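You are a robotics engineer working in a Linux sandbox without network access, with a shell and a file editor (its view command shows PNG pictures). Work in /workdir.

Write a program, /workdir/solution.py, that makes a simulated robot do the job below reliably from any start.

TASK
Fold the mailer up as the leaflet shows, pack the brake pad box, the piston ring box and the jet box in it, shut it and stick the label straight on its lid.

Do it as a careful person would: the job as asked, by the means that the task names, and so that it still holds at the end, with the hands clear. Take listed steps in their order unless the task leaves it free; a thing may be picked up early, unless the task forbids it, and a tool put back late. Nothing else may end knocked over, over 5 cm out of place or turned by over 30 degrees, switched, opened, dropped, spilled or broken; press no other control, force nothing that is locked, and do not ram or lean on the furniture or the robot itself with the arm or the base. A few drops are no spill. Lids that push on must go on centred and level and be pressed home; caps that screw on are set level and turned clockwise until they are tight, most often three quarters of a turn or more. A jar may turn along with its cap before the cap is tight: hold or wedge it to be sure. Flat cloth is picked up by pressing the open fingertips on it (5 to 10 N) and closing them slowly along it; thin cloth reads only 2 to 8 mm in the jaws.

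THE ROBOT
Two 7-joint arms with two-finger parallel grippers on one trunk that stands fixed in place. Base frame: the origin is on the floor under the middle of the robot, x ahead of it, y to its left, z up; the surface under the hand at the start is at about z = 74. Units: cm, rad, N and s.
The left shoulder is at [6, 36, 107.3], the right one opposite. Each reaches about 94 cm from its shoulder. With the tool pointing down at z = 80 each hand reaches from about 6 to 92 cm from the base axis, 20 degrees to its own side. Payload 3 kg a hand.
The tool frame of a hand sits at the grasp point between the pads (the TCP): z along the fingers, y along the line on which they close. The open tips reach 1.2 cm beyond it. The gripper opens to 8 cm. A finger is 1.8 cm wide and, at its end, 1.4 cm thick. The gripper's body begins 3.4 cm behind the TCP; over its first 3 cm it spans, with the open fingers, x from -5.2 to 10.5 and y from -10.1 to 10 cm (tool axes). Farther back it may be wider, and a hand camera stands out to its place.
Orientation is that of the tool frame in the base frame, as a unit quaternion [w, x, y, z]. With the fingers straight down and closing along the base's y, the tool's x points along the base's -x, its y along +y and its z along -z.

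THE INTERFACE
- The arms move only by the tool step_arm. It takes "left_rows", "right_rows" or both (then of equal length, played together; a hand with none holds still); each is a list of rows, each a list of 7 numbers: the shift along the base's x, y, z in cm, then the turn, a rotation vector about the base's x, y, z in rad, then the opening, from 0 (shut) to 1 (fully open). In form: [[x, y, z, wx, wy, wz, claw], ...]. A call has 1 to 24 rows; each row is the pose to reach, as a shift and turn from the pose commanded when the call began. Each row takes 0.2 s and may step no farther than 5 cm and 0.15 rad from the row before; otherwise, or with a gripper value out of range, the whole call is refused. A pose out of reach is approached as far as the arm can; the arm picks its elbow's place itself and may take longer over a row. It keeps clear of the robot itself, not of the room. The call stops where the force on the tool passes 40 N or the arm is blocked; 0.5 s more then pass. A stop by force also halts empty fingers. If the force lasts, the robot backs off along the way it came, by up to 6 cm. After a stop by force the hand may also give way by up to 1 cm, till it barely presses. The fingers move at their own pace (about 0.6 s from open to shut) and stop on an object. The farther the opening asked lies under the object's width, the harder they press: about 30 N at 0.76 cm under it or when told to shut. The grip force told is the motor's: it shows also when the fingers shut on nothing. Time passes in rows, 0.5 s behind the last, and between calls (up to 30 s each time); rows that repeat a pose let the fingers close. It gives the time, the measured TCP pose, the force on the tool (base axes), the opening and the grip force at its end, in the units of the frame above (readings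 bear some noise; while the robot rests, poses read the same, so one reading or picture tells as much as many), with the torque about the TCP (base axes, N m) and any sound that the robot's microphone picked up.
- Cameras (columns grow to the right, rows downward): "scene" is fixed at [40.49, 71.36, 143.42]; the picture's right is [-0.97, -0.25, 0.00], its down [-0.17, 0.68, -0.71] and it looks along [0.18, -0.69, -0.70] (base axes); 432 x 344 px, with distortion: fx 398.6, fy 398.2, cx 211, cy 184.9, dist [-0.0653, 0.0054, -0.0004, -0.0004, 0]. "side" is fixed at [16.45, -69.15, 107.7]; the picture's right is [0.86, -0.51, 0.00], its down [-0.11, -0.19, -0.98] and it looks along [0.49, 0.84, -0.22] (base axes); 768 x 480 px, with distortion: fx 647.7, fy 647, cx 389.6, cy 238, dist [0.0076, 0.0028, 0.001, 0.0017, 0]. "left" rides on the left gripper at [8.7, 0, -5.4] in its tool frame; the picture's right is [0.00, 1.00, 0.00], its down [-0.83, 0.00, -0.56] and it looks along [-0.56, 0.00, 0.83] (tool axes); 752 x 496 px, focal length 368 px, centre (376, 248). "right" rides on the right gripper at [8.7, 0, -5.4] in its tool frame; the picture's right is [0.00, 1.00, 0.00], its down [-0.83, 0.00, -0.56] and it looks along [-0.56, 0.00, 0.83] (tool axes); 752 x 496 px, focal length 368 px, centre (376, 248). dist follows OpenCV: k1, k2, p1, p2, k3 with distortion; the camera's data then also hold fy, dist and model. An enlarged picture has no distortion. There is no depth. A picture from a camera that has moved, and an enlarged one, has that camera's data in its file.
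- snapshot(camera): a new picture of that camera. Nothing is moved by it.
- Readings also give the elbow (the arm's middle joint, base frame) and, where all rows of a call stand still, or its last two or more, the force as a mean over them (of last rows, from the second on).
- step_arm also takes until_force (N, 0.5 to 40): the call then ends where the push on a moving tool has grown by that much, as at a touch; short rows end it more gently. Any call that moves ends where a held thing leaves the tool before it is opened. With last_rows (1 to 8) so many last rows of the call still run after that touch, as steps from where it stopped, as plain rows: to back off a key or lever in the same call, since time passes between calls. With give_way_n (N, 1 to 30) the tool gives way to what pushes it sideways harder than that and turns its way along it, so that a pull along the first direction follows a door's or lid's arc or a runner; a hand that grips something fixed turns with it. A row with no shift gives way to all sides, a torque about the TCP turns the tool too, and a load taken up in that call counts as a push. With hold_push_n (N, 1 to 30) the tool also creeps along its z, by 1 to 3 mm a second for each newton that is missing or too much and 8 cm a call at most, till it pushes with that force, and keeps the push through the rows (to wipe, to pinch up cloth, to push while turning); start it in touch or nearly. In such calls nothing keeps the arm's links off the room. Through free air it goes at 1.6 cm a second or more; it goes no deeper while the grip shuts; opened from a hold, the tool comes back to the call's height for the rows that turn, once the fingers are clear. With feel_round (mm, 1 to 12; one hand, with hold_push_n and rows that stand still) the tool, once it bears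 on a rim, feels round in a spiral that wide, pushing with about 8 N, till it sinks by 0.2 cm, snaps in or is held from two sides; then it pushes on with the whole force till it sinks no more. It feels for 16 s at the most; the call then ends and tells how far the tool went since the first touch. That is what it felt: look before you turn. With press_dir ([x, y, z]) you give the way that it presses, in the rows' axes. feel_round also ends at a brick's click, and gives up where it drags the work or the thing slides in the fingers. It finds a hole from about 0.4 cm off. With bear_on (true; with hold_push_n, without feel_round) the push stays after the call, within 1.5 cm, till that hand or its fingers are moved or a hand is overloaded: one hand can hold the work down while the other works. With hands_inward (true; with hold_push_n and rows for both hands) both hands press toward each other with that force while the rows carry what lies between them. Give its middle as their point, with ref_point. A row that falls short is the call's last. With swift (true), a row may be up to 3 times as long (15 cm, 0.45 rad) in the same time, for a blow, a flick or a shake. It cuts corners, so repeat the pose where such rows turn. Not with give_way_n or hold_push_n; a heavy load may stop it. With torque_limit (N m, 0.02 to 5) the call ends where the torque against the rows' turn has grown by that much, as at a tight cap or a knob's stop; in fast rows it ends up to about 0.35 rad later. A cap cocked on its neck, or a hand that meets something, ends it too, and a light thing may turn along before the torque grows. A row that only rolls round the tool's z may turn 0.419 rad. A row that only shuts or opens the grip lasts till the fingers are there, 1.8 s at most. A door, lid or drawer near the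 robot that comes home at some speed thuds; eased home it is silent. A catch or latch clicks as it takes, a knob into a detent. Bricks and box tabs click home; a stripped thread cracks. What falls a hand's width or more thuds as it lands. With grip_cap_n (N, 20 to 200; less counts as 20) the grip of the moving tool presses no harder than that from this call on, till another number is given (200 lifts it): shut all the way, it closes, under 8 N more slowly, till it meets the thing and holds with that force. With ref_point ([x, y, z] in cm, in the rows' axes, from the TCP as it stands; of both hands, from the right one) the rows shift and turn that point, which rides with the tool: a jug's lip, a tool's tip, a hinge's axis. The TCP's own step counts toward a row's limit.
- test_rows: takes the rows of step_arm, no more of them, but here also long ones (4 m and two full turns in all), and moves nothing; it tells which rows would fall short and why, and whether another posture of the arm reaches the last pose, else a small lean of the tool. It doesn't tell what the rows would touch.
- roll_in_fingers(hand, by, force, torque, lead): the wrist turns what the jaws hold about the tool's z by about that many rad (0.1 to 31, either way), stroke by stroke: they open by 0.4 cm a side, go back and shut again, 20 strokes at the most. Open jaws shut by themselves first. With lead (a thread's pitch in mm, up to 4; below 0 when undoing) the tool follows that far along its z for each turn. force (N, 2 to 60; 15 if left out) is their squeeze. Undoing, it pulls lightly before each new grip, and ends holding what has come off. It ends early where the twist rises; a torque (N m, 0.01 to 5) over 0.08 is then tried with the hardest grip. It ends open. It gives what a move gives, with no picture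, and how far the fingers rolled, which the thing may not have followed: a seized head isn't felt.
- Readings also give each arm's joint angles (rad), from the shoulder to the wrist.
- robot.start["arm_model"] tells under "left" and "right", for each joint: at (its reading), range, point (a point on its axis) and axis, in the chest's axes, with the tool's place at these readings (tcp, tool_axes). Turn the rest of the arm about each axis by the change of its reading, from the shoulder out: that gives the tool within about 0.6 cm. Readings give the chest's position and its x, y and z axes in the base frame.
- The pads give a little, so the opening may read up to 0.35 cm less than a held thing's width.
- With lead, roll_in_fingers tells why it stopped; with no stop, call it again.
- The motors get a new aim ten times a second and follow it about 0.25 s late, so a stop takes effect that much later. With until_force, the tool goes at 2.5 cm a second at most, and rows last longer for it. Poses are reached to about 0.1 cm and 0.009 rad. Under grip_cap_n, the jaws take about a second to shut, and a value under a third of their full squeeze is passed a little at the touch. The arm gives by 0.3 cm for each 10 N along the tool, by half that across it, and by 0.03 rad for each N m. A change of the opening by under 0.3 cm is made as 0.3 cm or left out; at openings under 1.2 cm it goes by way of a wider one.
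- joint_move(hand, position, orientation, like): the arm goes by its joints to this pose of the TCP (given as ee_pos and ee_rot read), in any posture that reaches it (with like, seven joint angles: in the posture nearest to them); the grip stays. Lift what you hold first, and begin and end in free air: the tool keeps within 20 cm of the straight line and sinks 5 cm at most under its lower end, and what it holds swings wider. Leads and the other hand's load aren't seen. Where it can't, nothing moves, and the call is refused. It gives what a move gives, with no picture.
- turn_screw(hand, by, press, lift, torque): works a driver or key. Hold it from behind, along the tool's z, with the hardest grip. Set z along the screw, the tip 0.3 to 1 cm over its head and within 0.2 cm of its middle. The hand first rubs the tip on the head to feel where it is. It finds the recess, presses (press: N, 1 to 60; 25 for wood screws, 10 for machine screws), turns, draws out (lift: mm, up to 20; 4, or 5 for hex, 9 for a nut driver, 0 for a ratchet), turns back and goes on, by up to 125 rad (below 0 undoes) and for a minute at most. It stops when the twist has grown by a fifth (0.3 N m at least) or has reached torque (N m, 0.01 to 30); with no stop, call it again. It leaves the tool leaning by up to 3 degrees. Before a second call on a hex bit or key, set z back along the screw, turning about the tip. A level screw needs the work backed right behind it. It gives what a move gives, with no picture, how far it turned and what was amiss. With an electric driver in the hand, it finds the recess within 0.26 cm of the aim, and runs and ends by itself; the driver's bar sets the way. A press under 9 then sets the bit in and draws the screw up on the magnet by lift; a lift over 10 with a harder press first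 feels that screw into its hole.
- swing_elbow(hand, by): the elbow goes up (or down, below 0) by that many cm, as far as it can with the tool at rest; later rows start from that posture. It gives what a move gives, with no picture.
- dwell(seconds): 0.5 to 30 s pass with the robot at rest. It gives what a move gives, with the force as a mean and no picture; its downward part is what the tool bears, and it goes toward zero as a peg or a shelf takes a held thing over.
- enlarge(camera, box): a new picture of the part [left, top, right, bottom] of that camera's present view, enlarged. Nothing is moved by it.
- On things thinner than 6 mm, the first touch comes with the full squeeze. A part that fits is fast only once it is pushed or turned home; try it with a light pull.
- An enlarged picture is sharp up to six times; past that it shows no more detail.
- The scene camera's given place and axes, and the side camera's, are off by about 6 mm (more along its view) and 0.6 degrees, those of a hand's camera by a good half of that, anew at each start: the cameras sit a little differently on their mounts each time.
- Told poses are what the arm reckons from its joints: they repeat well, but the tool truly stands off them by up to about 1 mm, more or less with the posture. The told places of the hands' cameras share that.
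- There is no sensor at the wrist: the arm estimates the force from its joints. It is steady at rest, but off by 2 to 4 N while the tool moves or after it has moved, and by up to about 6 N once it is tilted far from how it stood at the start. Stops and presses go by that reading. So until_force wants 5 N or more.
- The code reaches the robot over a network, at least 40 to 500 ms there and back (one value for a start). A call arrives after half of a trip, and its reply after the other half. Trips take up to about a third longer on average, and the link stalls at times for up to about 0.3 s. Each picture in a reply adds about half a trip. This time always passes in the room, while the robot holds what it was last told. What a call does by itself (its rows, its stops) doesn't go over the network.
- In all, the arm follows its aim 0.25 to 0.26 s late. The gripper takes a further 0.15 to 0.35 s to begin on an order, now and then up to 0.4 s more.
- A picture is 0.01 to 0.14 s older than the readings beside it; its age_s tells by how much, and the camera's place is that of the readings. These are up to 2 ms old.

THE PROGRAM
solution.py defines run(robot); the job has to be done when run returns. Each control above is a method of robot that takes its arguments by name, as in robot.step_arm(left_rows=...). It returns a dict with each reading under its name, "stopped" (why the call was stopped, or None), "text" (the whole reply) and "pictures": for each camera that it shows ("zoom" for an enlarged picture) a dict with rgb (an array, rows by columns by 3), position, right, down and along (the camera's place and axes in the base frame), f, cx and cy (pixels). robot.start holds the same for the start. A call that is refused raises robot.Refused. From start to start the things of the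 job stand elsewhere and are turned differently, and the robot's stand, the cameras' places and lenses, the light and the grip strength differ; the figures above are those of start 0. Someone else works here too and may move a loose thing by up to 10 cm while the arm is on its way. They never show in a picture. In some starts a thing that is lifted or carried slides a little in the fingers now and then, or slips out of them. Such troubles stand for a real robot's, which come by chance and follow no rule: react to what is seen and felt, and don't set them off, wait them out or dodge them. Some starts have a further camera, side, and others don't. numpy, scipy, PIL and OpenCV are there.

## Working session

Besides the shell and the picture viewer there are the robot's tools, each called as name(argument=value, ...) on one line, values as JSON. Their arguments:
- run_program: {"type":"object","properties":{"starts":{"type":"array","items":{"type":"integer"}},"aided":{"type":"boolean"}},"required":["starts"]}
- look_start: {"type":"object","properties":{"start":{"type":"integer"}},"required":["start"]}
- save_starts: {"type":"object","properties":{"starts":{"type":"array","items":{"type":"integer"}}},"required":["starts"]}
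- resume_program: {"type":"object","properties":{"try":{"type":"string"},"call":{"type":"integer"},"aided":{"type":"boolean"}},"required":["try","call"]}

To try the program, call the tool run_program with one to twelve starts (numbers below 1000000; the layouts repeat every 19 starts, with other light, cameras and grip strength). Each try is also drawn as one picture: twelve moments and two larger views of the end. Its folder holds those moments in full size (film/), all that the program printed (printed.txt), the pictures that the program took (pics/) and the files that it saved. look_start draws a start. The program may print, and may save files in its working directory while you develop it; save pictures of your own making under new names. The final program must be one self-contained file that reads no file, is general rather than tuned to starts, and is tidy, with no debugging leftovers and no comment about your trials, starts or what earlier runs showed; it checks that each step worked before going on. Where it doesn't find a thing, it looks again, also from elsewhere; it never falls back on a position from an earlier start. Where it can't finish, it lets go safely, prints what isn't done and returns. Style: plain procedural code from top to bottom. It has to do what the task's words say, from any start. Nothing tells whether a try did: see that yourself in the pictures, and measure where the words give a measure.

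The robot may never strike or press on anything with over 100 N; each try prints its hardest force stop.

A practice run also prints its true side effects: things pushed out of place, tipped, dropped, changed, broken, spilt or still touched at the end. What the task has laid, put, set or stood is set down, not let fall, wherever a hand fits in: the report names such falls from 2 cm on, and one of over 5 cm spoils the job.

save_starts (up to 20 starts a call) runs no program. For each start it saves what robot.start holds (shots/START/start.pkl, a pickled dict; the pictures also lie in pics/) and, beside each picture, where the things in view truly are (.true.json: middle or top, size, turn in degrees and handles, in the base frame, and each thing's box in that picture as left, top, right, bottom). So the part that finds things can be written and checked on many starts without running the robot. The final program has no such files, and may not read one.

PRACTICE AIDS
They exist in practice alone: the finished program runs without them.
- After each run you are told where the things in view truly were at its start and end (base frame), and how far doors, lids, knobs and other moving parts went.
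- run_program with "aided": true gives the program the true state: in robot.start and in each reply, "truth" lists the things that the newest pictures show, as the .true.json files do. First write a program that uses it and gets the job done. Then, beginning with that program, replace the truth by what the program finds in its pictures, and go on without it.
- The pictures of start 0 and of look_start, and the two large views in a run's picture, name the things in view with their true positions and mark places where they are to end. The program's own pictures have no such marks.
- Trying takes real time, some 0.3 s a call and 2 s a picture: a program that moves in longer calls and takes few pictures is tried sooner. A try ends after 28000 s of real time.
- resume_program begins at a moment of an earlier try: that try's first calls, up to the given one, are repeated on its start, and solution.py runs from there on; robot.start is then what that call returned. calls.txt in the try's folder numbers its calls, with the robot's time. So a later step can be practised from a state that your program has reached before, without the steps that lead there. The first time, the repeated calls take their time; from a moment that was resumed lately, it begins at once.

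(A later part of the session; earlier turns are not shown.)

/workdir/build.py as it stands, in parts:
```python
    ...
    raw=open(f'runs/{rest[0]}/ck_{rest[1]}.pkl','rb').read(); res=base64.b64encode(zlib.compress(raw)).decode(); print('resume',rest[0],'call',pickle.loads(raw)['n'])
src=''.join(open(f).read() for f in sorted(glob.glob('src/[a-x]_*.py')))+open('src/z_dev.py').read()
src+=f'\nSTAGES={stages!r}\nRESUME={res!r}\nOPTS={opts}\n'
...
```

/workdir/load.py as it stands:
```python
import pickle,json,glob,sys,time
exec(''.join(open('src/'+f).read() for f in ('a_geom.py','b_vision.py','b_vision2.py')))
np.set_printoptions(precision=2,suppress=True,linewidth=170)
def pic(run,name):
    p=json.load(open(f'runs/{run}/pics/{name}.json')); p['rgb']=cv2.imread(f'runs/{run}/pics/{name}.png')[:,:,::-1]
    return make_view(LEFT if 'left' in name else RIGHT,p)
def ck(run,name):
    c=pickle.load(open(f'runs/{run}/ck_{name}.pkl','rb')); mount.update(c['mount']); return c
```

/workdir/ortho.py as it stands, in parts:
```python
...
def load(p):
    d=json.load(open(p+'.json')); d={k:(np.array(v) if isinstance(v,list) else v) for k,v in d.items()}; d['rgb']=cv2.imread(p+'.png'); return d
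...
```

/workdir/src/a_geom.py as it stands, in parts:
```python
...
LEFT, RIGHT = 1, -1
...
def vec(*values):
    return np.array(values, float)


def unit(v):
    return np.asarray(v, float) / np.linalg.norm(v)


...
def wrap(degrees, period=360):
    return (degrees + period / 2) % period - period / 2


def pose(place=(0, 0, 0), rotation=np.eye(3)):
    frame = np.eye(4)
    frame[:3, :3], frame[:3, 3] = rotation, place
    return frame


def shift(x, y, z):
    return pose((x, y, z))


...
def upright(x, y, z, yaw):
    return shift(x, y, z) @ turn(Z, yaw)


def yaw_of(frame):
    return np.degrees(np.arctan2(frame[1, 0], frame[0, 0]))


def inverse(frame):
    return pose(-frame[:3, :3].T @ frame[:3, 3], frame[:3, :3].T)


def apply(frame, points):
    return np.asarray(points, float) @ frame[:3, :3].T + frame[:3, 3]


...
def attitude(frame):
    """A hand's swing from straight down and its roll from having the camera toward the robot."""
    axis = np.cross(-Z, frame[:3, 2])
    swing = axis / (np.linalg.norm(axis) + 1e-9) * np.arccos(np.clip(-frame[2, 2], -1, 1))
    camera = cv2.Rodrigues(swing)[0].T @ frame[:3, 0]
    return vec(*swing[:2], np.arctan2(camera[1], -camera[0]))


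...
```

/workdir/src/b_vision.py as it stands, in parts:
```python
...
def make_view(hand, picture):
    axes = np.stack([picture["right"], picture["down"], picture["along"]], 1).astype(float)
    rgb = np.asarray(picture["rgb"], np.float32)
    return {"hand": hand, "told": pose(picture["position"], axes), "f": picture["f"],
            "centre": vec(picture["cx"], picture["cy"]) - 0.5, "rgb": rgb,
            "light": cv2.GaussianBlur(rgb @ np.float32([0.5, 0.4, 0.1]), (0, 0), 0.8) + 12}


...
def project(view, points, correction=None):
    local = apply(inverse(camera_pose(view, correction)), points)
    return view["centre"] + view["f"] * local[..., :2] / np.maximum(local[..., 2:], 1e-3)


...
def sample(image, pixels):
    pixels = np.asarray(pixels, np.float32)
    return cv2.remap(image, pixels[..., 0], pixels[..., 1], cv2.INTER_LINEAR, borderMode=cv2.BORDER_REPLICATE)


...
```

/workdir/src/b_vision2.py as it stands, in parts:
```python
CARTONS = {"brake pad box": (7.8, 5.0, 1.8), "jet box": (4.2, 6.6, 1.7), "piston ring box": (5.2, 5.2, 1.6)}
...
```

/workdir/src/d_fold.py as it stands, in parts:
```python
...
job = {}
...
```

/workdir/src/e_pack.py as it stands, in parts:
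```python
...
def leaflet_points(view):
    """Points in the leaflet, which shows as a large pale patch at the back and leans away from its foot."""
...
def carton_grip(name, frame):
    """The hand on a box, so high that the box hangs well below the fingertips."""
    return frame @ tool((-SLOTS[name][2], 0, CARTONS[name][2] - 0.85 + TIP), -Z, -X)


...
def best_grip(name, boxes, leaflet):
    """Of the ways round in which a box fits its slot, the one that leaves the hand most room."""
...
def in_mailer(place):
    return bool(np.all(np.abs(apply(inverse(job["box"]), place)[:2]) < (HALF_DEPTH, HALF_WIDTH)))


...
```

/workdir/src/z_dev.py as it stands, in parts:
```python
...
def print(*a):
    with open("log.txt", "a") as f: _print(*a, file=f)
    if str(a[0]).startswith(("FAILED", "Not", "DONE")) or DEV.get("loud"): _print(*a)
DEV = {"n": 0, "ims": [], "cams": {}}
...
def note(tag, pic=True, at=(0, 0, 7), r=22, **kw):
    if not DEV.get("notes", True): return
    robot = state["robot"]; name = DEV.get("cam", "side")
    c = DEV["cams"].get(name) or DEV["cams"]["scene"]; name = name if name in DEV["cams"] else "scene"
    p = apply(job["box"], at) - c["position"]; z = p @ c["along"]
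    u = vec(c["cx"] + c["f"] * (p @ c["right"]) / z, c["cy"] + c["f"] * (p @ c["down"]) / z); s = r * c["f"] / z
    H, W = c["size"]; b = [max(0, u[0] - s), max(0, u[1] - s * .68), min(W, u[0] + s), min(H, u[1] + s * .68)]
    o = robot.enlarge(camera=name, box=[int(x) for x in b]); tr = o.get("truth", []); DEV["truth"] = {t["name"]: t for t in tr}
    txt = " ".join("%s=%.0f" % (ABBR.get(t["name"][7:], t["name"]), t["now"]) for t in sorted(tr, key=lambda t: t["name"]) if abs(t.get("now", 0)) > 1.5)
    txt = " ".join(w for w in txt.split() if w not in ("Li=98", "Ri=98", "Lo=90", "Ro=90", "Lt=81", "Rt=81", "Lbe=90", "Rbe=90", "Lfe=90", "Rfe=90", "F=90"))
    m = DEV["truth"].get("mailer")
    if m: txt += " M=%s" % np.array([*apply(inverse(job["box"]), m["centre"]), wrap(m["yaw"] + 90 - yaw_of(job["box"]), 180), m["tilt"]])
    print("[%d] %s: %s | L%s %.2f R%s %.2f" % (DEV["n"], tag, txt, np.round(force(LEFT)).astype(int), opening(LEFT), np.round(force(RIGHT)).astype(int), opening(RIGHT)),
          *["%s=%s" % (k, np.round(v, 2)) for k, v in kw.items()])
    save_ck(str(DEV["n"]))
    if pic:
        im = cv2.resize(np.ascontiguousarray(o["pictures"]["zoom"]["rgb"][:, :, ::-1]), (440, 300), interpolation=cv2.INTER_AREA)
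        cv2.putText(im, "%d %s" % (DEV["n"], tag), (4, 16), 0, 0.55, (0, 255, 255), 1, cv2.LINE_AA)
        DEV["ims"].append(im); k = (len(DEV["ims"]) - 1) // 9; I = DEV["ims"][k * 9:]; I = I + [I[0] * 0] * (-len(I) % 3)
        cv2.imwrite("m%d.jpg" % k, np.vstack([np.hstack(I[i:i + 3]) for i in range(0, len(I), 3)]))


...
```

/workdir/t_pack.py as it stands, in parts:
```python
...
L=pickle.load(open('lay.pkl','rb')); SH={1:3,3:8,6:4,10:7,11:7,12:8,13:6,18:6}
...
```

```bash
cd /workdir && ls runs | grep -E "start(18|9|1)$"; python3 - <<'E'
import re
s=open('src/z_dev.py').read()
s=s.replace('''    print("[%d] %s: %s | L''','''    if m and DEV.get("boxes"):
        F = upright(*m["centre"][:2], 74, yaw_of(job["box"]) + wrap(m["yaw"] + 90 - yaw_of(job["box"]), 180))
        txt += " " + " ".join("%s%s" % (k[0], np.round(apply(inverse(F), DEV["truth"][k]["centre"]), 2).tolist()) for k in CARTONS if k in DEV["truth"] and in_mailer(DEV["truth"][k]["centre"]))
    print("[%d] %s: %s | L''')
open('src/z_dev.py','w').write(s)
E
tail -32 runs/049_start7/log.txt | cut -c1-170; cat t_pack.py | head -60; python3 -c "
import pickle; L=pickle.load(open('lay.pkl','rb')); print(type(L)); print(L[0])"
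```

```text
013_start1
013_start18
013_start9
049_start9
[205] pressed: Li=100 Lt=80 Ri=100 Rt=79 M=[ 0.1 -0.1  0.1  0.1  0. ] | L[-5  1  9] 1.01 R[ 0  2 -3] 0.29
[209] off: Li=99 Lt=80 Ri=100 Rt=79 M=[ 0.1 -0.1  0.1  0.1  0. ] | L[-1  0 -1] 3.49 R[ 0  0 -3] 0.29
[215] chosen: Ri=100 Rt=79 M=[ 0.1 -0.1  0.   0.1  0. ] | L[-1  1 -1] 7.99 R[1 1 0] 7.99 room=1.2 leaf=3915
[221] hover: Ri=100 Rt=79 M=[ 0.1 -0.1  0.   0.1  0. ] | L[0 1 0] 7.99 R[0 0 0] 7.99 xy=[83.6 27.7] yaw=86.6 misfit=0.03
[231] lowered: B=88 Li=99 Ri=100 Rt=79 M=[-0.  -0.1  0.   0.2  0. ] | L[0 2 1] 5.08 R[1 1 1] 7.99
[239] chosen: Ri=100 Rt=79 M=[-0.  -0.2  0.   0.2  0. ] | L[-1  0 -1] 7.99 R[0 1 0] 7.99 room=1.1 leaf=3915
[245] hover: B=88 Li=99 Lt=80 Rt=79 M=[-0.  -0.2  0.   0.2  0. ] | L[0 2 0] 7.99 R[0 3 1] 7.99 xy=[71.8 19.1] yaw=85.59 misfit=0.14
[255] lowered: B=88 Li=99 Ri=100 Rt=79 M=[-0.  -0.1  0.   0.1  0. ] | L[0 3 1] 6.44 R[-1  2  0] 7.99
[263] chosen: Ri=100 Rt=79 M=[-0.1 -0.2  0.   0.2  0. ] | L[ 0  0 -2] 7.99 R[-1  1  1] 7.99 room=1.19 leaf=3915
[269] hover: Li=99 Lt=80 Ri=100 Rt=79 M=[-0.1 -0.2  0.   0.2  0. ] | L[-1  2  1] 7.99 R[-1  2  0] 7.99 xy=[71.5 26.3] yaw=-6.89 misfit=0.02
[279] lowered: B=88 Li=99 Lt=80 Ri=100 M=[-0.  -0.1  0.   0.1  0. ] | L[0 2 2] 4.90 R[0 2 1] 7.99
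[289] pinch a side wall: B=88 Li=99 Ri=101 Rt=80 M=[-0.2  0.1  0.   0.1  0. ] | L[ 0  0 -1] 7.99 R[0 0 0] 0.94
[298] pinch a wing: Lw=172 Lt=80 Ri=102 Rt=79 M=[-0.2  0.1  0.1  0.1  0. ] | L[-5  5  2] 0.65 R[ 0 -1 -1] 0.94
[301] off: Lw=172 Lt=80 Ri=100 Rt=79 M=[-0.1 -0.   0.   0.1  0. ] | L[-4  4  2] 0.65 R[ 2 -1 -1] 3.53
[311] pinch a wing: Li=99 Lw=172 Lt=80 Ri=100 Rw=172 Rt=80 M=[ 0.1 -0.   0.1  0.1  0. ] | L[-2  4  0] 0.58 R[ 2 -5  0] 0.65
[316] wing set: B=89 Lw=104 Ri=100 Rw=172 Rt=80 M=[ 0.3  0.3  0.  -1.9  0. ] | L[ 0  1 -1] 7.96 R[ 0 -2 -1] 0.61
[321] flap 110: B=89 Lw=103 Lt=80 Ri=99 Rw=172 Rt=80 flap=105 M=[0.1 0.2 0.  0.1 0. ] | L[0 1 2] 5.15 R[-1 -6  0] 0.58
[326] wing set: B=89 Li=99 Lw=103 Lt=80 Rw=104 Rt=80 flap=106 M=[ 0.2  0.3  0.  -0.9  0. ] | L[-3  1  4] 5.15 R[2 0 0] 7.96
[329] lid 58: B=91 Li=99 Lw=103 Lt=80 lid=56 Rw=103 flap=113 M=[0.4 0.3 0.  0.1 0. ] | L[0 3 4] 4.57 R[1 0 0] 7.96
[331] lid 66: B=91 Li=99 Lw=103 Lt=80 lid=65 Rw=103 flap=111 M=[0.6 0.2 0.  0.1 0. ] | L[-2  2  3] 4.54 R[1 0 0] 7.96
[335] lid down: F=88 Li=99 Lw=103 Lt=80 lid=84 Rw=103 Rt=80 flap=95 M=[-0.2  0.2  0.   0.1  0. ] | L[-2  1  5] 6.19 R[1 0 0] 7.96 z=8.24
[339] lid free: F=88 Li=99 Lw=103 Lt=80 lid=83 Rw=103 Rt=80 flap=95 M=[-0.2  0.2  0.   0.1  0. ] | L[ 0  2 -4] 6.19 R[ 1  0 -1] 7.96
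[348] label: Li=99 Lw=103 Lt=80 lid=83 M=[-1.1 -0.2  0.   0.4  0. ] | L[-1  0 -2] 7.99 R[ 0 -1  0] 7.96 xy=[ 73.3 -24.6] yaw=-8.66 share=0.98
[362] label pinned: B=91 F=88 lid=83 Ri=99 Rw=103 Rt=80 flap=96 M=[-1.1 -0.2  0.   0.4  0. ] | L[-3  2  6] 1.48 R[2 4 2] 0.04
[375] pressed: B=91 F=88 Lw=103 lid=83 Ri=99 Rw=103 Rt=80 flap=96 M=[-1.6 -0.3  0.  -0.6  0. ] | L[-3  1  7] 0.00 R[ 0 -1 -1] 7.99
[382] pressed: B=91 F=88 Lw=103 lid=84 Ri=99 Rw=103 Rt=80 flap=95 M=[-1.6 -0.3  0.  -0.6  0. ] | L[-3  4  8] 2.81 R[ 0 -1  0] 7.99
[389] pressed: B=90 F=88 Lw=103 lid=84 Ri=99 Rw=103 Rt=80 flap=95 M=[-1.6 -0.3  0.  -0.6  0. ] | L[-3  4  8] 0.00 R[ 0 -1  1] 7.99
[396] pressed: B=90 F=88 Lw=103 lid=84 Ri=99 Rw=103 Rt=80 flap=95 M=[-1.6 -0.3  0.  -0.6  0. ] | L[-2  3  5] 2.81 R[0 0 1] 7.99
[403] pressed: B=90 F=88 lid=84 Ri=99 Rw=103 Rt=80 flap=95 M=[-1.6 -0.3  0.  -0.6  0. ] | L[-3  4 10] 0.00 R[0 1 1] 7.99
[410] pressed: B=90 F=88 Lw=103 lid=84 Ri=99 Rw=103 Rt=80 flap=94 M=[-1.6 -0.3  0.  -0.6  0. ] | L[-2  4  8] 2.81 R[-1  1  1] 7.99
[415] label on lid: F=88 Lw=103 lid=84 Ri=99 Rw=103 Rt=80 flap=94 M=[-0.7 -0.2  0.  -0.   0. ] | L[-2  0 -2] 7.99 R[-1  1  0] 7.99 xy=[ 1. -2.] yaw=-1.12 share=0.61
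DONE 416
import pickle
exec(''.join(open('src/'+f).read() for f in ('a_geom.py','b_vision.py','b_vision2.py','d_fold.py','e_pack.py')))
np.set_printoptions(precision=1,suppress=True,linewidth=170)
L=pickle.load(open('lay.pkl','rb')); SH={1:3,3:8,6:4,10:7,11:7,12:8,13:6,18:6}
for s in range(19):
    d=L[s]; e=min((25.6,30.7,35.6,40.6),key=lambda k:abs(k-d['edge'])); job['edge']=shift(e,0,74); job['box']=shift(e+7.33,d['M'][1,3]+SH.get(s,0),74)
    B={n:upright(*d['T'][n]['centre'][:2],74,d['T'][n]['yaw']+(90 if 'brake' in n else 0)) for n in CARTONS}
    v=make_view(LEFT,pickle.load(open(f'shots/{s}/start.pkl','rb'))['pictures']['left']); lf=leaflet_points(v,B); out=[]
    while B:
        G={n:best_grip(n,B,lf) for n in B}; n=max(G,key=lambda n:G[n][0]); g=carton_grip(n,G[n][1])
        out.append('%s %.1f roll%4.0f at %s'%(n[:3],G[n][0],np.degrees(attitude(g)[2]),g[:2,3].round().astype(int))); B.pop(n)
    print(s,'foot %.1f left %.0f'%(lf[:,0].min()-e,lf[:,1].max()) if len(lf) else 'noleaf',' | '.join(out))
<class 'dict'>
{'T': {'mailer': {'name': 'mailer', 'centre': [49.4, 1.0, 74.1], 'size': [19.6, 12.3, 0.3], 'yaw': -87.0, 'tilt': 0, 'foot_top_z': [74.0, 74.3], 'box': [0, 0, 153, 143]}, 'brake pad box': {'name': 'brake pad box', 'centre': [58.8, 34.4, 74.9], 'size': [5.0, 7.8, 1.8], 'yaw': -2.0, 'tilt': 0, 'foot_top_z': [74.0, 75.8], 'box': [337, 145, 411, 196]}, 'mailer inside': {'name': 'mailer inside', 'top': [49.8, 1.0, 74.3], 'size': [15.2, 9.6], 'yaw': -87.0}, 'piston ring box': {'name': 'piston ring box', 'centre': [67.0, 32.9, 74.8], 'size': [5.2, 5.2, 1.6], 'yaw': -112.0, 'tilt': 0, 'foot_top_z': [74.0, 75.6], 'box': [334, 206, 389, 259]}, 'jet box': {'name': 'jet box', 'centre': [69.6, 21.7, 74.8], 'size': [4.2, 6.6, 1.7], 'yaw': -85.0, 'tilt': 0, 'foot_top_z':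 [74.0, 75.7], 'box': [248, 224, 296, 276]}, 'label': {'name': 'label', 'centre': [71.1, -24.0, 81.5], 'size': [6.0, 8.5, 0.0], 'yaw': -107.0, 'tilt': 0, 'foot_top_z': [81.4, 81.6]}, 'label feeder': {'name': 'label feeder', 'centre': [75.0, -25.2, 77.7], 'size': [12.0, 11.8, 7.5], 'yaw': -107.0, 'tilt': 0, 'foot_top_z': [74.0, 81.5]}, 'mailer right back ear': {'name': 'mailer right back ear', 'centre': [59.6, -10.7, 74.1], 'handles': [[59.3, -12.9, 74.1]], 'moves': 'turns', 'axis': [-1.0, -0.06, 0.0], 'pivot': [59.7, -8.0, 74.1], 'now': 0.0, 'shut_open': [90.0, 0.0], 'box': [0, 180, 15, 202]}, 'mailer right lid wing': {'name': 'mailer right lid wing', 'centre': [69.3, -9.3, 74.1], 'handles': [[70.6, -12.0, 74.1]], 'moves': 'turns', 'axis': [-1.0, -0.06, 0.0], 'pivot': [68.9, -6.7, 74.1], 'now': 0.0, 'shut_open': [90.0, 0.0], 'box': [0, 205, 72, 278]}, 'mailer right wall top': {'name': 'mailer right wall top', 'centre': [50.3, -16.3, 74.1], 'moves': 'turns', 'axis': [-1.0, -0.06, 0.0], 'pivot': [50.3, -15.9, 74.1], 'now': 0.0, 'shut_open': [90.0, 0.0]}, 'mailer right outer wall': {'name': 'mailer right outer wall', 'centre': [50.1, -12.4, 74.1], 'moves': 'turns', 'axis': [-1.0, -0.06, 0.0], 'pivot': [49.9, -8.9, 74.1], 'now': 0.0, 'shut_open': [90.0, 0.0]}, 'mailer right inner wall': {'name': 'mailer right inner wall', 'centre': [50.6, -20.1, 74.1], 'handles': [[50.7, -22.8, 74.1]], 'moves': 'turns', 'axis': [-1.0, -0.06, 0.0], 'pivot': [50.4, -16.6, 74.1], 'now': 0.0, 'shut_open': [90.0, 0.0]}, 'mailer left inner wall': {'name': 'mailer left inner wall', 'centre': [48.2, 22.0, 74.1], 'handles': [[48.1, 24.8, 74.1]], 'moves': 'turns', 'axis': [1.0, 0.06, 0.0], 'pivot': [48.4, 18.5, 74.1], 'now': 0.0, 'shut_open': [90.0, 0.0], 'box': [188, 0, 290, 128]}, 'mailer back wall':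 {'name': 'mailer back wall', 'centre': [59.1, 1.5, 74.1], 'moves': 'turns', 'axis': [0.06, -1.0, 0.0], 'pivot': [55.5, 1.3, 74.1], 'now': -0.0, 'shut_open': [90.0, 0.0], 'box': [0, 135, 175, 204]}, 'mailer left wall top': {'name': 'mailer left wall top', 'centre': [48.4, 18.2, 74.1], 'moves': 'turns', 'axis': [1.0, 0.06, 0.0], 'pivot': [48.4, 17.9, 74.1], 'now': 0.0, 'shut_open': [90.0, 0.0], 'box': [180, 0, 224, 128]}, 'mailer lid': {'name': 'mailer lid', 'centre': [68.6, 2.0, 74.1], 'moves': 'turns', 'axis': [0.06, -1.0, 0.0], 'pivot': [62.6, 1.7, 74.1], 'now': -0.0, 'shut_open': [90.0, 0.0], 'box': [23, 196, 202, 282]}}, 'edge': np.float64(36.09999999999991), 'M': array([[ 9.98629535e-01, -5.23359562e-02,  0.00000000e+00,
         4.94000000e+01],
       [ 5.23359562e-02,  9.98629535e-01,  0.00000000e+00,
         1.00000000e+00],
       [ 0.00000000e+00,  0.00000000e+00,  1.00000000e+00,
         7.40000000e+01],
       [ 0.00000000e+00,  0.00000000e+00,  0.00000000e+00,
         1.00000000e+00]])}
```

```bash
cd /workdir && python3 build.py "note('a');hold_side_wall(RIGHT)..push_lid_down(LEFT)" 049_start7 pack "{'boxes':True}"
```

```text
resume 049_start7 call 285
```

resume_program(try="049_start7", call=285, aided=true)

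```text
start 7: the program ran to its end; ended at 759 s after 57 calls; force stops 0; side effects: none; picture: runs/050_start7/film.png
truly, at the start (base frame, cm): mailer middle [51.0, 3.2, 74.1], turned -100.0 degrees; brake pad box middle [71.4, 26.2, 74.9], turned 83.0 degrees; mailer inside top [51.4, 3.2, 74.3], turned -100.0 degrees; piston ring box middle [83.5, 27.6, 74.8], turned -4.0 degrees; jet box middle [71.8, 19.0, 74.8], turned -95.0 degrees; label middle [73.2, -24.6, 81.5], turned -99.0 degrees; mailer right back ear middle [58.4, -10.4, 74.1], turned to 0.0 degrees (shut 90.0, open 0.0); mailer right inner wall middle [47.5, -17.6, 74.1], turned to 0.0 degrees (shut 90.0, open 0.0); mailer right wall top middle [48.1, -13.8, 74.1], turned to 0.0 degrees (shut 90.0, open 0.0); mailer right lid wing middle [68.1, -11.2, 74.1], turned to 0.0 degrees (shut 90.0, open 0.0); mailer right outer wall middle [48.7, -10.0, 74.1], turned to 0.0 degrees (shut 90.0, open 0.0); label feeder middle [77.2, -25.2, 77.7], turned -99.0 degrees; mailer back wall middle [60.6, 1.6, 74.1], turned to -0.0 degrees (shut 90.0, open 0.0); mailer lid middle [70.0, 0.0, 74.1], turned to -0.0 degrees (shut 90.0, open 0.0); mailer right front ear middle [39.5, -7.3, 74.1], turned to -0.0 degrees (shut 90.0, open 0.0); mailer left inner wall middle [54.5, 24.0, 74.1], turned to 0.0 degrees (shut 90.0, open 0.0)
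truly, at the end (base frame, cm): mailer middle [48.4, 4.7, 74.1], turned -88.0 degrees; brake pad box middle [48.3, 8.3, 75.2], turned 91.0 degrees; mailer inside top [48.8, 4.7, 74.3], turned -88.0 degrees; piston ring box middle [50.8, 1.3, 75.1], turned 0.0 degrees; jet box middle [45.2, 1.8, 75.1], turned -179.0 degrees; label middle [73.2, -24.6, 81.5], turned -99.0 degrees; mailer lid middle [48.5, 4.7, 81.0], turned to 91.4 degrees (shut 90.0, open 0.0); mailer left wall top middle [48.1, 14.2, 81.3], turned to 80.4 degrees (shut 90.0, open 0.0); mailer front wall middle [42.2, 4.4, 77.7], turned to 88.5 degrees (shut 90.0, open 0.0); mailer tuck flap middle [42.6, 4.5, 77.6], turned to 88.2 degrees (shut 90.0, open 0.0); mailer right wall top middle [48.7, -4.9, 81.3], turned to 79.8 degrees (shut 90.0, open 0.0); mailer left lid wing middle [48.3, 12.7, 78.4], turned to 103.2 degrees (shut 90.0, open 0.0); mailer left front ear middle [44.6, 14.0, 77.6], turned to 89.6 degrees (shut 90.0, open 0.0); mailer left inner wall middle [48.1, 13.8, 77.9], turned to 98.9 degrees (shut 90.0, open 0.0); mailer left outer wall middle [48.1, 14.5, 77.7], turned to 89.7 degrees (shut 90.0, open 0.0); mailer right lid wing middle [48.8, -3.4, 78.4], turned to 103.2 degrees (shut 90.0, open 0.0)
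truly, parts that move: mailer right back ear turns from 90 (shut) to 0 (open) degrees: 0 at the start, -0.1 to 172 on the way, 89.6 at the end; mailer right inner wall turns from 90 (shut) to 0 (open) degrees: 0 at the start, 0 to 107.9 on the way, 99.7 at the end; mailer right wall top turns from 90 (shut) to 0 (open) degrees: 0 at the start, -0.3 to 98.2 on the way, 79.8 at the end; mailer right lid wing turns from 90 (shut) to 0 (open) degrees: 0 at the start, -5.5 to 172 on the way, 103.2 at the end; mailer right outer wall turns from 90 (shut) to 0 (open) degrees: 0 at the start, -1.4 to 90.5 on the way, 89.7 at the end; mailer back wall turns from 90 (shut) to 0 (open) degrees: -0 at the start, -0.1 to 135.1 on the way, 90.8 at the end; mailer lid turns from 90 (shut) to 0 (open) degrees: -0 at the start, -7.8 to 91.4 on the way, 91.4 at the end; mailer right front ear turns from 90 (shut) to 0 (open) degrees: -0 at the start, -28.4 to 172 on the way, 89.6 at the end
DONE 342
```

```bash
cd /workdir && cat runs/050_start7/log.txt | cut -c1-260
```

```text
[287] a: Li=99 Lt=80 Ri=100 Rt=79 M=[-0.1 -0.1  0.   0.1  0. ] b[0.23, 3.69, 1.2] j[-2.8, -2.7, 1.1] p[2.38, -3.39, 1.1] | L[ 2  0 -1] 7.99 R[ 1  0 -1] 7.99
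[291] pinch a side wall: B=88 Li=99 Ri=101 Rt=80 M=[-0.2  0.1  0.   0.1  0. ] b[0.23, 3.69, 1.2] j[-2.7, -2.81, 1.1] p[2.48, -3.39, 1.1] | L[1 2 0] 7.99 R[0 1 0] 0.94
[300] pinch a wing: Lw=172 Lt=80 Ri=101 Rt=79 M=[-0.1 -0.   0.1  0.1  0. ] b[0.23, 3.69, 1.2] j[-2.7, -2.71, 1.2] p[2.39, -3.29, 1.1] | L[-4  4  2] 0.61 R[ 1 -1  0] 0.94
[303] off: Lw=172 Lt=80 Ri=100 Rt=79 M=[ 0.2 -0.2  0.   2.1  0. ] b[0.16, 3.7, 1.2] j[-2.9, -2.7, 1.1] p[2.27, -3.37, 1.1] | L[-1  2  1] 0.58 R[1 0 0] 3.53
[313] pinch a wing: Li=99 Lw=172 Lt=80 Ri=100 Rw=172 Rt=80 M=[ 0.1 -0.   0.   0.1  0. ] b[0.13, 3.6, 1.2] j[-3.0, -2.8, 1.1] p[2.39, -3.29, 1.1] | L[-2  4  2] 0.58 R[ 1 -6  0] 0.65
[318] wing set: B=90 Lw=104 Ri=100 Rw=172 Rt=80 M=[ 0.4  0.3  0.  -1.9  0. ] b[0.0, 3.7, 1.2] j[-3.1, -2.7, 1.1] p[2.3, -3.3, 1.1] | L[ 0  1 -1] 7.99 R[ 1 -4  0] 0.61
[323] flap 110: B=89 Lw=103 Lt=80 Ri=100 Rw=172 Rt=80 flap=105 M=[ 0.3  0.2  0.1 -0.9  0. ] b[-0.04, 3.7, 1.2] j[-3.25, -2.64, 1.2] p[2.24, -3.34, 1.1] | L[1 1 2] 5.18 R[-1 -6  0] 0.58
[328] wing set: B=89 Li=99 Lw=103 Lt=80 Rw=104 Rt=80 flap=105 M=[ 0.4  0.3  0.  -0.9  0. ] b[-0.04, 3.7, 1.2] j[-3.25, -2.64, 1.1] p[2.24, -3.34, 1.1] | L[-3  1  3] 5.15 R[1 0 0] 7.99
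[331] lid 58: B=91 Li=99 Lw=103 Lt=80 lid=57 Rw=103 flap=112 M=[ 0.4  0.3  0.  -0.9  0. ] b[-0.04, 3.6, 1.2] j[-3.25, -2.84, 1.1] p[2.24, -3.34, 1.1] | L[-2  2  3] 4.54 R[0 0 0] 7.99
[333] lid 66: B=91 Li=99 Lw=103 Lt=80 lid=65 Rw=103 flap=110 M=[0.6 0.2 0.  0.1 0. ] b[-0.07, 3.6, 1.2] j[-3.4, -2.78, 1.1] p[2.08, -3.37, 1.1] | L[-2  0  4] 4.54 R[0 0 0] 7.99
[337] lid down: B=91 F=88 Li=99 Lw=103 Lt=80 lid=91 Rw=103 flap=88 M=[-0.2  0.3  0.   0.1  0. ] b[0.03, 3.6, 1.2] j[-3.3, -2.79, 1.1] p[2.28, -3.48, 1.1] | L[-3  2  9] 6.16 R[1 0 1] 7.99 z=6.79
[341] lid free: F=88 Li=99 Lw=103 Lt=80 lid=91 Rw=103 Rt=80 flap=88 M=[-0.2  0.3  0.   0.1  0. ] b[0.03, 3.6, 1.2] j[-3.3, -2.79, 1.1] p[2.28, -3.48, 1.1] | L[ 0  0 -2] 6.19 R[1 0 1] 7.99
DONE 342
```

```bash
cd /workdir && cat > t_pack.py <<'E'
import pickle
exec(''.join(open('src/'+f).read() for f in ('a_geom.py','b_vision.py','b_vision2.py','d_fold.py','e_pack.py')))
np.set_printoptions(precision=1,suppress=True,linewidth=170)
L=pickle.load(open('lay.pkl','rb'))
for s in range(19):
    d=L[s]; e=min((25.6,30.7,35.6,40.6),key=lambda k:abs(k-d['edge'])); job['edge']=shift(e,0,74)
    M=d['M']; yaw=yaw_of(M); inside=max(4.0,37-e)-6.13
    y=M[1,3]+(e+inside-M[0,3])*np.tan(np.radians(yaw))
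    job['box']=shift(e+7.33,y,74)
    B={n:upright(*d['T'][n]['centre'][:2],74,d['T'][n]['yaw']+(90 if 'brake' in n else 0)) for n in CARTONS}
    v=make_view(LEFT,pickle.load(open(f'shots/{s}/start.pkl','rb'))['pictures']['left']); lf=leaflet_points(v); out=[]
    first=' '.join('%s %.1f'%(n[:3],best_grip(n,B,lf)[0]) for n in B)
    for n in ('brake pad box','piston ring box','jet box'):
        G=best_grip(n,B,lf); g=carton_grip(n,G[1])
        out.append('%s %.1f roll%4.0f at %s'%(n[:3],G[0],np.degrees(attitude(g)[2]),g[:2,3].round().astype(int))); B.pop(n)
    print(s,'y=%.0f'%y,first,'||',' | '.join(out))
E
python3 t_pack.py; grep -h -A3 "FAILED\|reach" runs/013_start18/*.txt | head; tail -5 runs/013_start18/printed.txt | cut -c1-200
```

```text
0 y=0 bra 1.0 jet 1.1 pis 1.2 || bra 1.0 roll -88 at [59 34] | pis 1.2 roll  22 at [65 34] | jet 1.1 roll  85 at [70 22]
1 y=-6 bra 1.1 jet 1.1 pis 1.1 || bra 1.1 roll  52 at [66 18] | pis 1.1 roll  45 at [80 22] | jet 1.1 roll -75 at [66  6]
2 y=2 bra 1.2 jet 1.1 pis 1.2 || bra 1.2 roll   1 at [62 26] | pis 1.2 roll -22 at [71 24] | jet 1.1 roll -68 at [70 16]
3 y=-17 bra 1.2 jet 1.2 pis 1.2 || bra 1.2 roll  17 at [55 19] | pis 1.2 roll  10 at [72 16] | jet 1.2 roll  -9 at [64 17]
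4 y=5 bra 1.2 jet 1.1 pis 1.2 || bra 1.2 roll  15 at [60 34] | pis 1.2 roll  28 at [70 24] | jet 1.1 roll -79 at [59 24]
5 y=-6 bra 1.2 jet 1.1 pis 1.2 || bra 1.2 roll -19 at [68 14] | pis 1.2 roll  30 at [77 13] | jet 1.1 roll -50 at [52 19]
6 y=5 bra 1.1 jet 1.2 pis 1.2 || bra 1.1 roll -89 at [62 23] | pis 1.2 roll -33 at [70 19] | jet 1.2 roll   9 at [76 30]
7 y=5 bra 0.5 jet 1.1 pis 1.2 || bra 0.5 roll   7 at [71 26] | pis 1.2 roll   4 at [82 28] | jet 1.1 roll -85 at [72 19]
8 y=-0 bra 1.2 jet 1.1 pis 1.2 || bra 1.2 roll  -5 at [71 18] | pis 1.2 roll -16 at [77  4] | jet 1.1 roll -64 at [85 19]
9 y=16 bra 1.2 jet 0.9 pis 1.2 || bra 1.2 roll -10 at [55 31] | pis 1.2 roll  31 at [69 36] | jet 1.2 roll  18 at [70 25]
10 y=-7 bra 1.1 jet 1.1 pis 0.6 || bra 1.1 roll -90 at [59 22] | pis 0.6 roll  24 at [74 20] | jet 1.1 roll -84 at [67 15]
11 y=9 bra 1.1 jet 1.1 pis 1.2 || bra 1.1 roll  59 at [53 37] | pis 1.2 roll   4 at [62 40] | jet 1.1 roll -60 at [67 30]
12 y=-8 bra 1.2 jet 1.1 pis 1.2 || bra 1.2 roll  -5 at [52 29] | pis 1.2 roll -37 at [68 25] | jet 1.1 roll  85 at [60 17]
13 y=2 bra 1.2 jet 0.5 pis 0.4 || bra 1.2 roll  14 at [62 22] | pis 0.4 roll -41 at [73 11] | jet 1.1 roll  81 at [66 14]
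14 y=-9 bra 1.2 jet 1.2 pis 1.2 || bra 1.2 roll -31 at [65 22] | pis 1.2 roll -20 at [77 12] | jet 1.2 roll  19 at [78 24]
15 y=11 bra 1.2 jet 0.2 pis 1.2 || bra 1.2 roll   6 at [60 23] | pis 1.2 roll  -3 at [69 23] | jet 0.2 roll -73 at [82 29]
16 y=-5 bra 1.2 jet 1.1 pis 1.2 || bra 1.2 roll  19 at [57 17] | pis 1.2 roll  33 at [67 15] | jet 1.1 roll  85 at [60  8]
17 y=-3 bra 0.6 jet 1.1 pis 1.2 || bra 0.6 roll  -4 at [53 29] | pis 1.2 roll  25 at [66 20] | jet 1.1 roll  87 at [53 22]
18 y=-1 bra 1.1 jet 1.1 pis 1.2 || bra 1.1 roll -87 at [53 22] | pis 1.2 roll -41 at [64 20] | jet 1.1 roll -79 at [60 13]
```

```bash
cd /workdir && sed -n 165,173p runs/049_start0/calls.txt | cut -c1-250; sed -n 205,212p runs/049_start0/calls.txt | cut -c1-250; grep -n "click" runs/0[34]*/log.txt | cut -c1-200 | tail -12; sed -n 20,32p runs/049_start7/log.txt | cut -c1-200;  grep -n "#" runs/049_start7/log.txt | cut -c1-300
```

```text
165 394.0 s enlarge
166 397.3 s step_arm
167 397.3 s enlarge
168 400.9 s step_arm
169 401.7 s step_arm
170 401.8 s enlarge
171 404.0 s step_arm
172 404.0 s enlarge
173 405.0 s step_arm
205 477.2 s step_arm
206 477.3 s enlarge
207 481.1 s step_arm
208 482.2 s step_arm
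209 482.3 s enlarge
210 484.6 s step_arm
211 484.6 s enlarge
212 485.4 s step_arm
runs/049_start0/log.txt:24:  #171  heard: click, click
runs/049_start7/log.txt:32:  #204  heard: click, click
[163] closed: B=88 Lbe=172 Lfe=99 Lw=-7 Rbe=91 Ri=108 Rt=69 M=[0.1 0.  0.1 0.4 0. ] | L[-2  2  4] 0.50 R[ 1 -2  2] 1.12
[165] pressed: B=88 Lbe=172 Lfe=99 Lw=-7 Rbe=91 Ri=108 Rt=69 M=[0.1 0.  0.  0.4 0. ] | L[-2  2  4] 0.50 R[ 0 -3 13] 1.15
  #166 stopped in row 1 (right hand): the held thing left the tool; the commanded pose is now the measured  stopped in row 1 (right hand): the held thing left the tool; the commanded pose is now the m
[170] off: B=88 Lbe=172 Lfe=99 Lw=-6 Ri=101 Rt=78 M=[0.  0.  0.1 0.4 0. ] | L[-2  3  1] 0.50 R[ 1  2 -2] 3.53
[174] pinch the front wall: B=88 F=89 Lbe=172 Lfe=99 Lw=-6 Ri=101 Rt=78 M=[0.  0.  0.1 0.4 0. ] | L[-2  1  1] 0.50 R[3 4 0] 0.29
[177] released: B=83 Lfe=99 Ri=101 Rt=78 M=[-0.2  0.   0.1  0.4  0. ] | L[-2  2 -2] 5.47 R[0 2 0] 0.29
[181] fit: B=83 Lfe=99 Ri=101 Rt=78 M=[-0.  -0.1  0.1  0.1  0. ] | L[1 2 0] 7.96 R[2 2 0] 0.29 share=1.0
[196] opened: Lbe=103 Lfe=100 Li=10 Lo=91 Lt=24 Ri=101 Rt=78 M=[ 0.1 -0.2  0.1  0.1  0. ] | L[0 2 5] 4.46 R[ 0  0 -2] 0.29
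[198] 140: Lbe=92 Lfe=97 Li=53 Lt=86 Ri=101 Rt=79 M=[ 0.1 -0.1  0.1  0.1  0. ] | L[-1  1  2] 3.10 R[ 0  2 -2] 0.29
[200] -10: Lfe=92 Li=66 Lo=89 Lt=91 Ri=100 Rt=79 M=[ 0.1 -0.1  0.1  0.1  0. ] | L[ 0 -2  0] 3.46 R[ 0  3 -3] 0.29
  #201 stopped in row 16 (left hand): the held thing left the tool; the commanded pose is now the measured  stopped in row 16 (left hand): the held thing left the tool; the commanded pose is now the m
[203] closed: Li=104 Lt=76 Ri=100 Rt=79 M=[ 0.1 -0.   0.1  0.1  0. ] | L[ 0  0 -1] 1.01 R[ 1  3 -2] 0.29
  #204  heard: click, click
22:  #166 stopped in row 1 (right hand): the held thing left the tool; the commanded pose is now the measured  stopped in row 1 (right hand): the held thing left the tool; the commanded pose is now the measured one
30:  #201 stopped in row 16 (left hand): the held thing left the tool; the commanded pose is now the measured  stopped in row 16 (left hand): the held thing left the tool; the commanded pose is now the measured one
32:  #204  heard: click, click
```

View /workdir/runs/049_start0/film.png

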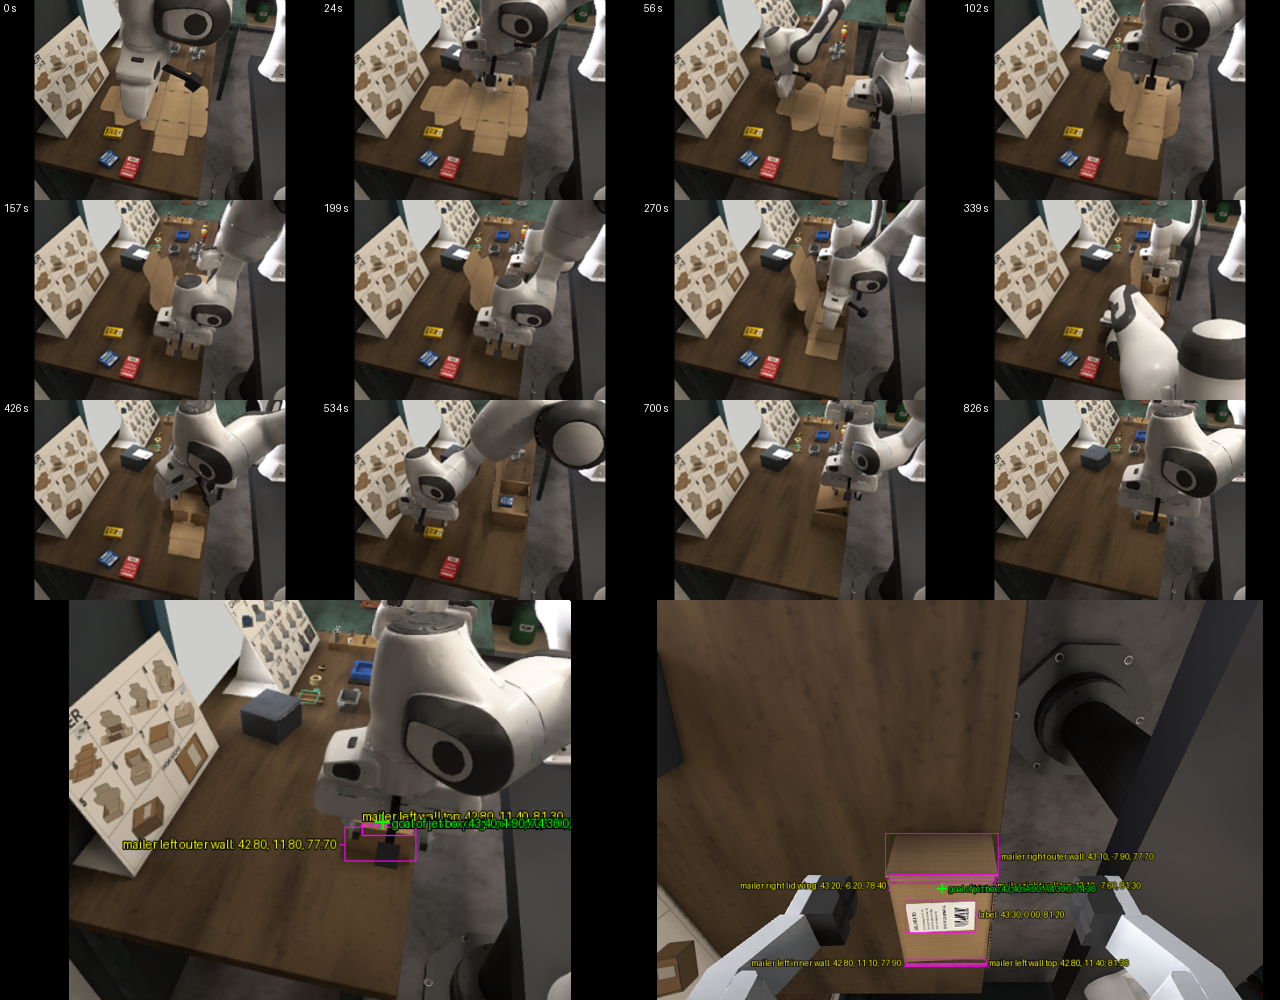

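```bash
cd /workdir && ls v pics | head -80; cat t_leaf3.py | head -30
```

```text
pics:

v:
all_left.png
all_right.png
all_scene.png
all_side.png
bv.jpg
f.jpg
f.png
h.png
leaf.jpg
m.jpg
o.png
sc.jpg
views0.jpg
views9.jpg
import pickle
exec(''.join(open('src/'+f).read() for f in ('a_geom.py','b_vision.py','b_vision2.py')))
ims=[]
for s in range(19):
    v=make_view(LEFT,pickle.load(open(f'shots/{s}/start.pkl','rb'))['pictures']['left'])
    r,g,b=colours(v,wood_colour(v)); im=v['rgb'][:330].copy(); m=((r+g<-0.2)&(b>0.6))[:330]
    im[m]=im[m]*0.5+(0,127,0)
    ims.append(cv2.resize(im[:,:,::-1].astype(np.uint8),(376,165),interpolation=cv2.INTER_AREA))
ims.append(ims[0]*0)
cv2.imwrite('v/leaf.jpg',np.vstack([np.hstack(ims[i:i+4]) for i in range(0,20,4)]))
```

```bash
cd /workdir && python3 - <<'E'
exec(open('load.py').read())
import os
print(sorted(os.listdir('runs/049_start0/pics'))[:12])
fs=sorted(glob.glob('runs/049_start0/pics/*left.png'))
print([os.path.basename(f) for f in fs])
im=cv2.imread('runs/049_start0/film/'+sorted(os.listdir('runs/049_start0/film'))[0]); print(im.shape, sorted(os.listdir('runs/049_start0/film')))
E
ls runs/00[1-4]*/pics | head -40
```

```text
['000_left.json', '000_left.png', '000_right.json', '000_right.png', '000_scene.json', '000_scene.png', '000_side.json', '000_side.png', '003_left.json', '003_left.png', '004_right.json', '004_right.png']
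['000_left.png', '003_left.png', '007_left.png', '010_left.png', '023_left.png', '029_left.png', '032_left.png', '035_left.png', '075_left.png', '220_left.png', '256_left.png', '259_left.png', '261_left.png', '271_left.png', '279_left.png', '281_left.png', '284_left.png', '287_left.png', '296_left.png', '304_left.png', '306_left.png', '310_left.png', '312_left.png', '321_left.png', '329_left.png', '392_left.png', '467_left.png']
(400, 640, 3) ['00_0s.png', '01_24s.png', '02_56s.png', '03_102s.png', '04_157s.png', '05_199s.png', '06_270s.png', '07_339s.png', '08_426s.png', '09_534s.png', '10_700s.png', '11_826s.png']
runs/002_start0/pics:
000_left.json
000_left.png
000_right.json
000_right.png
000_scene.json
000_scene.png
000_side.json
000_side.png
001_zoom.json
001_zoom.png
002_zoom.json
002_zoom.png
003_zoom.json
003_zoom.png
004_zoom.json
004_zoom.png
005_zoom.json
005_zoom.png
006_zoom.json
006_zoom.png
007_zoom.json
007_zoom.png
008_zoom.json
008_zoom.png
009_zoom.json
009_zoom.png
013_right.json
013_right.png
014_zoom.json
014_zoom.png
015_zoom.json
015_zoom.png
016_zoom.json
016_zoom.png
017_zoom.json
017_zoom.png

runs/003_start0/pics:
000_left.json
```

```bash
cd /workdir && python3 - <<'E'
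import cv2,glob,numpy as np
fs=sorted(glob.glob('runs/002_start0/pics/*zoom.png'))
ims=[cv2.resize(cv2.imread(f),(300,200),interpolation=cv2.INTER_AREA) for f in fs][:16]
for im,f in zip(ims,fs): cv2.putText(im,f[-12:-9],(2,14),0,.5,(0,255,255))
ims+=[ims[0]*0]*(-len(ims)%4)
cv2.imwrite('v/m.jpg',np.vstack([np.hstack(ims[i:i+4]) for i in range(0,len(ims),4)]))
E
```

```text
(no output)
```

View /workdir/v/m.jpg

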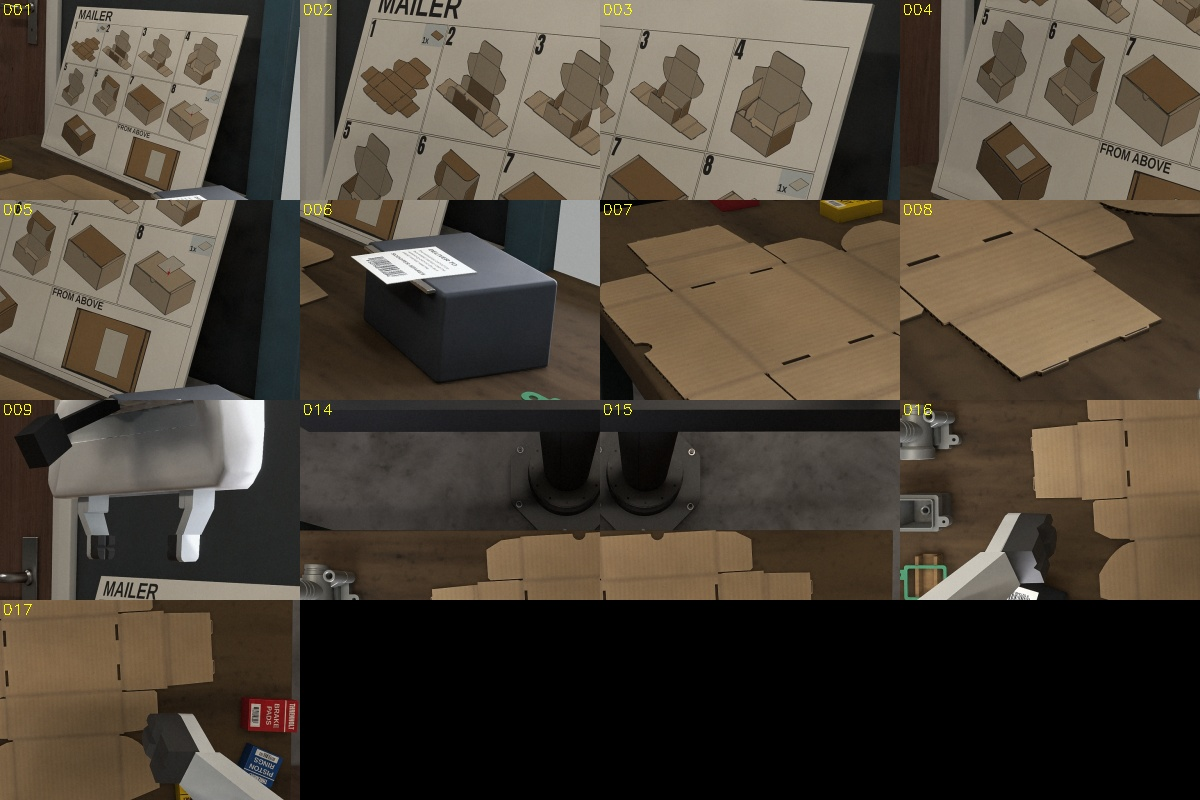

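```bash
cd /workdir && python3 - <<'E'
exec(open('load.py').read())
L=pickle.load(open('lay.pkl','rb'))
ims=[]
for s in range(19):
    e=min((25.6,30.7,35.6,40.6),key=lambda k:abs(k-L[s]['edge']))
    P=pickle.load(open(f'shots/{s}/start.pkl','rb'))['pictures']
    out=np.zeros((130,300,3),np.uint8)
    F=pose((e+50.3,0,74),np.stack([-unit(vec(.25,0,1)),-Y,np.cross(-unit(vec(.25,0,1)),-Y)],1))
    xs=np.linspace(-20,1,130); ys=np.linspace(-38,10,300)-0
    best=-1
    for k in P:
        p=P[k]; v=make_view(LEFT,p); 
        grid=np.stack([*np.meshgrid(xs,ys,indexing='ij'),np.zeros((130,300))],-1); px=project(v,apply(F,grid))
        H,W=v['light'].shape; ok=(px[...,0]>0)&(px[...,0]<W)&(px[...,1]>0)&(px[...,1]<H)
        im=sample(v['rgb'],px)*ok[...,None]
        sc=(im.sum(2)>330).mean()*(2 if k=='side' else 1.3 if k=='left' else 1)
        if sc>best: best=sc; out=im[:,:,::-1].astype(np.uint8).copy()
    cv2.putText(out,str(s),(2,14),0,.5,(0,255,255)); ims.append(out)
ims+=[ims[0]*0]
cv2.imwrite('v/m.jpg',np.vstack([np.hstack(ims[i:i+4]) for i in range(0,20,4)]))
E
```

```text
(no output)
```

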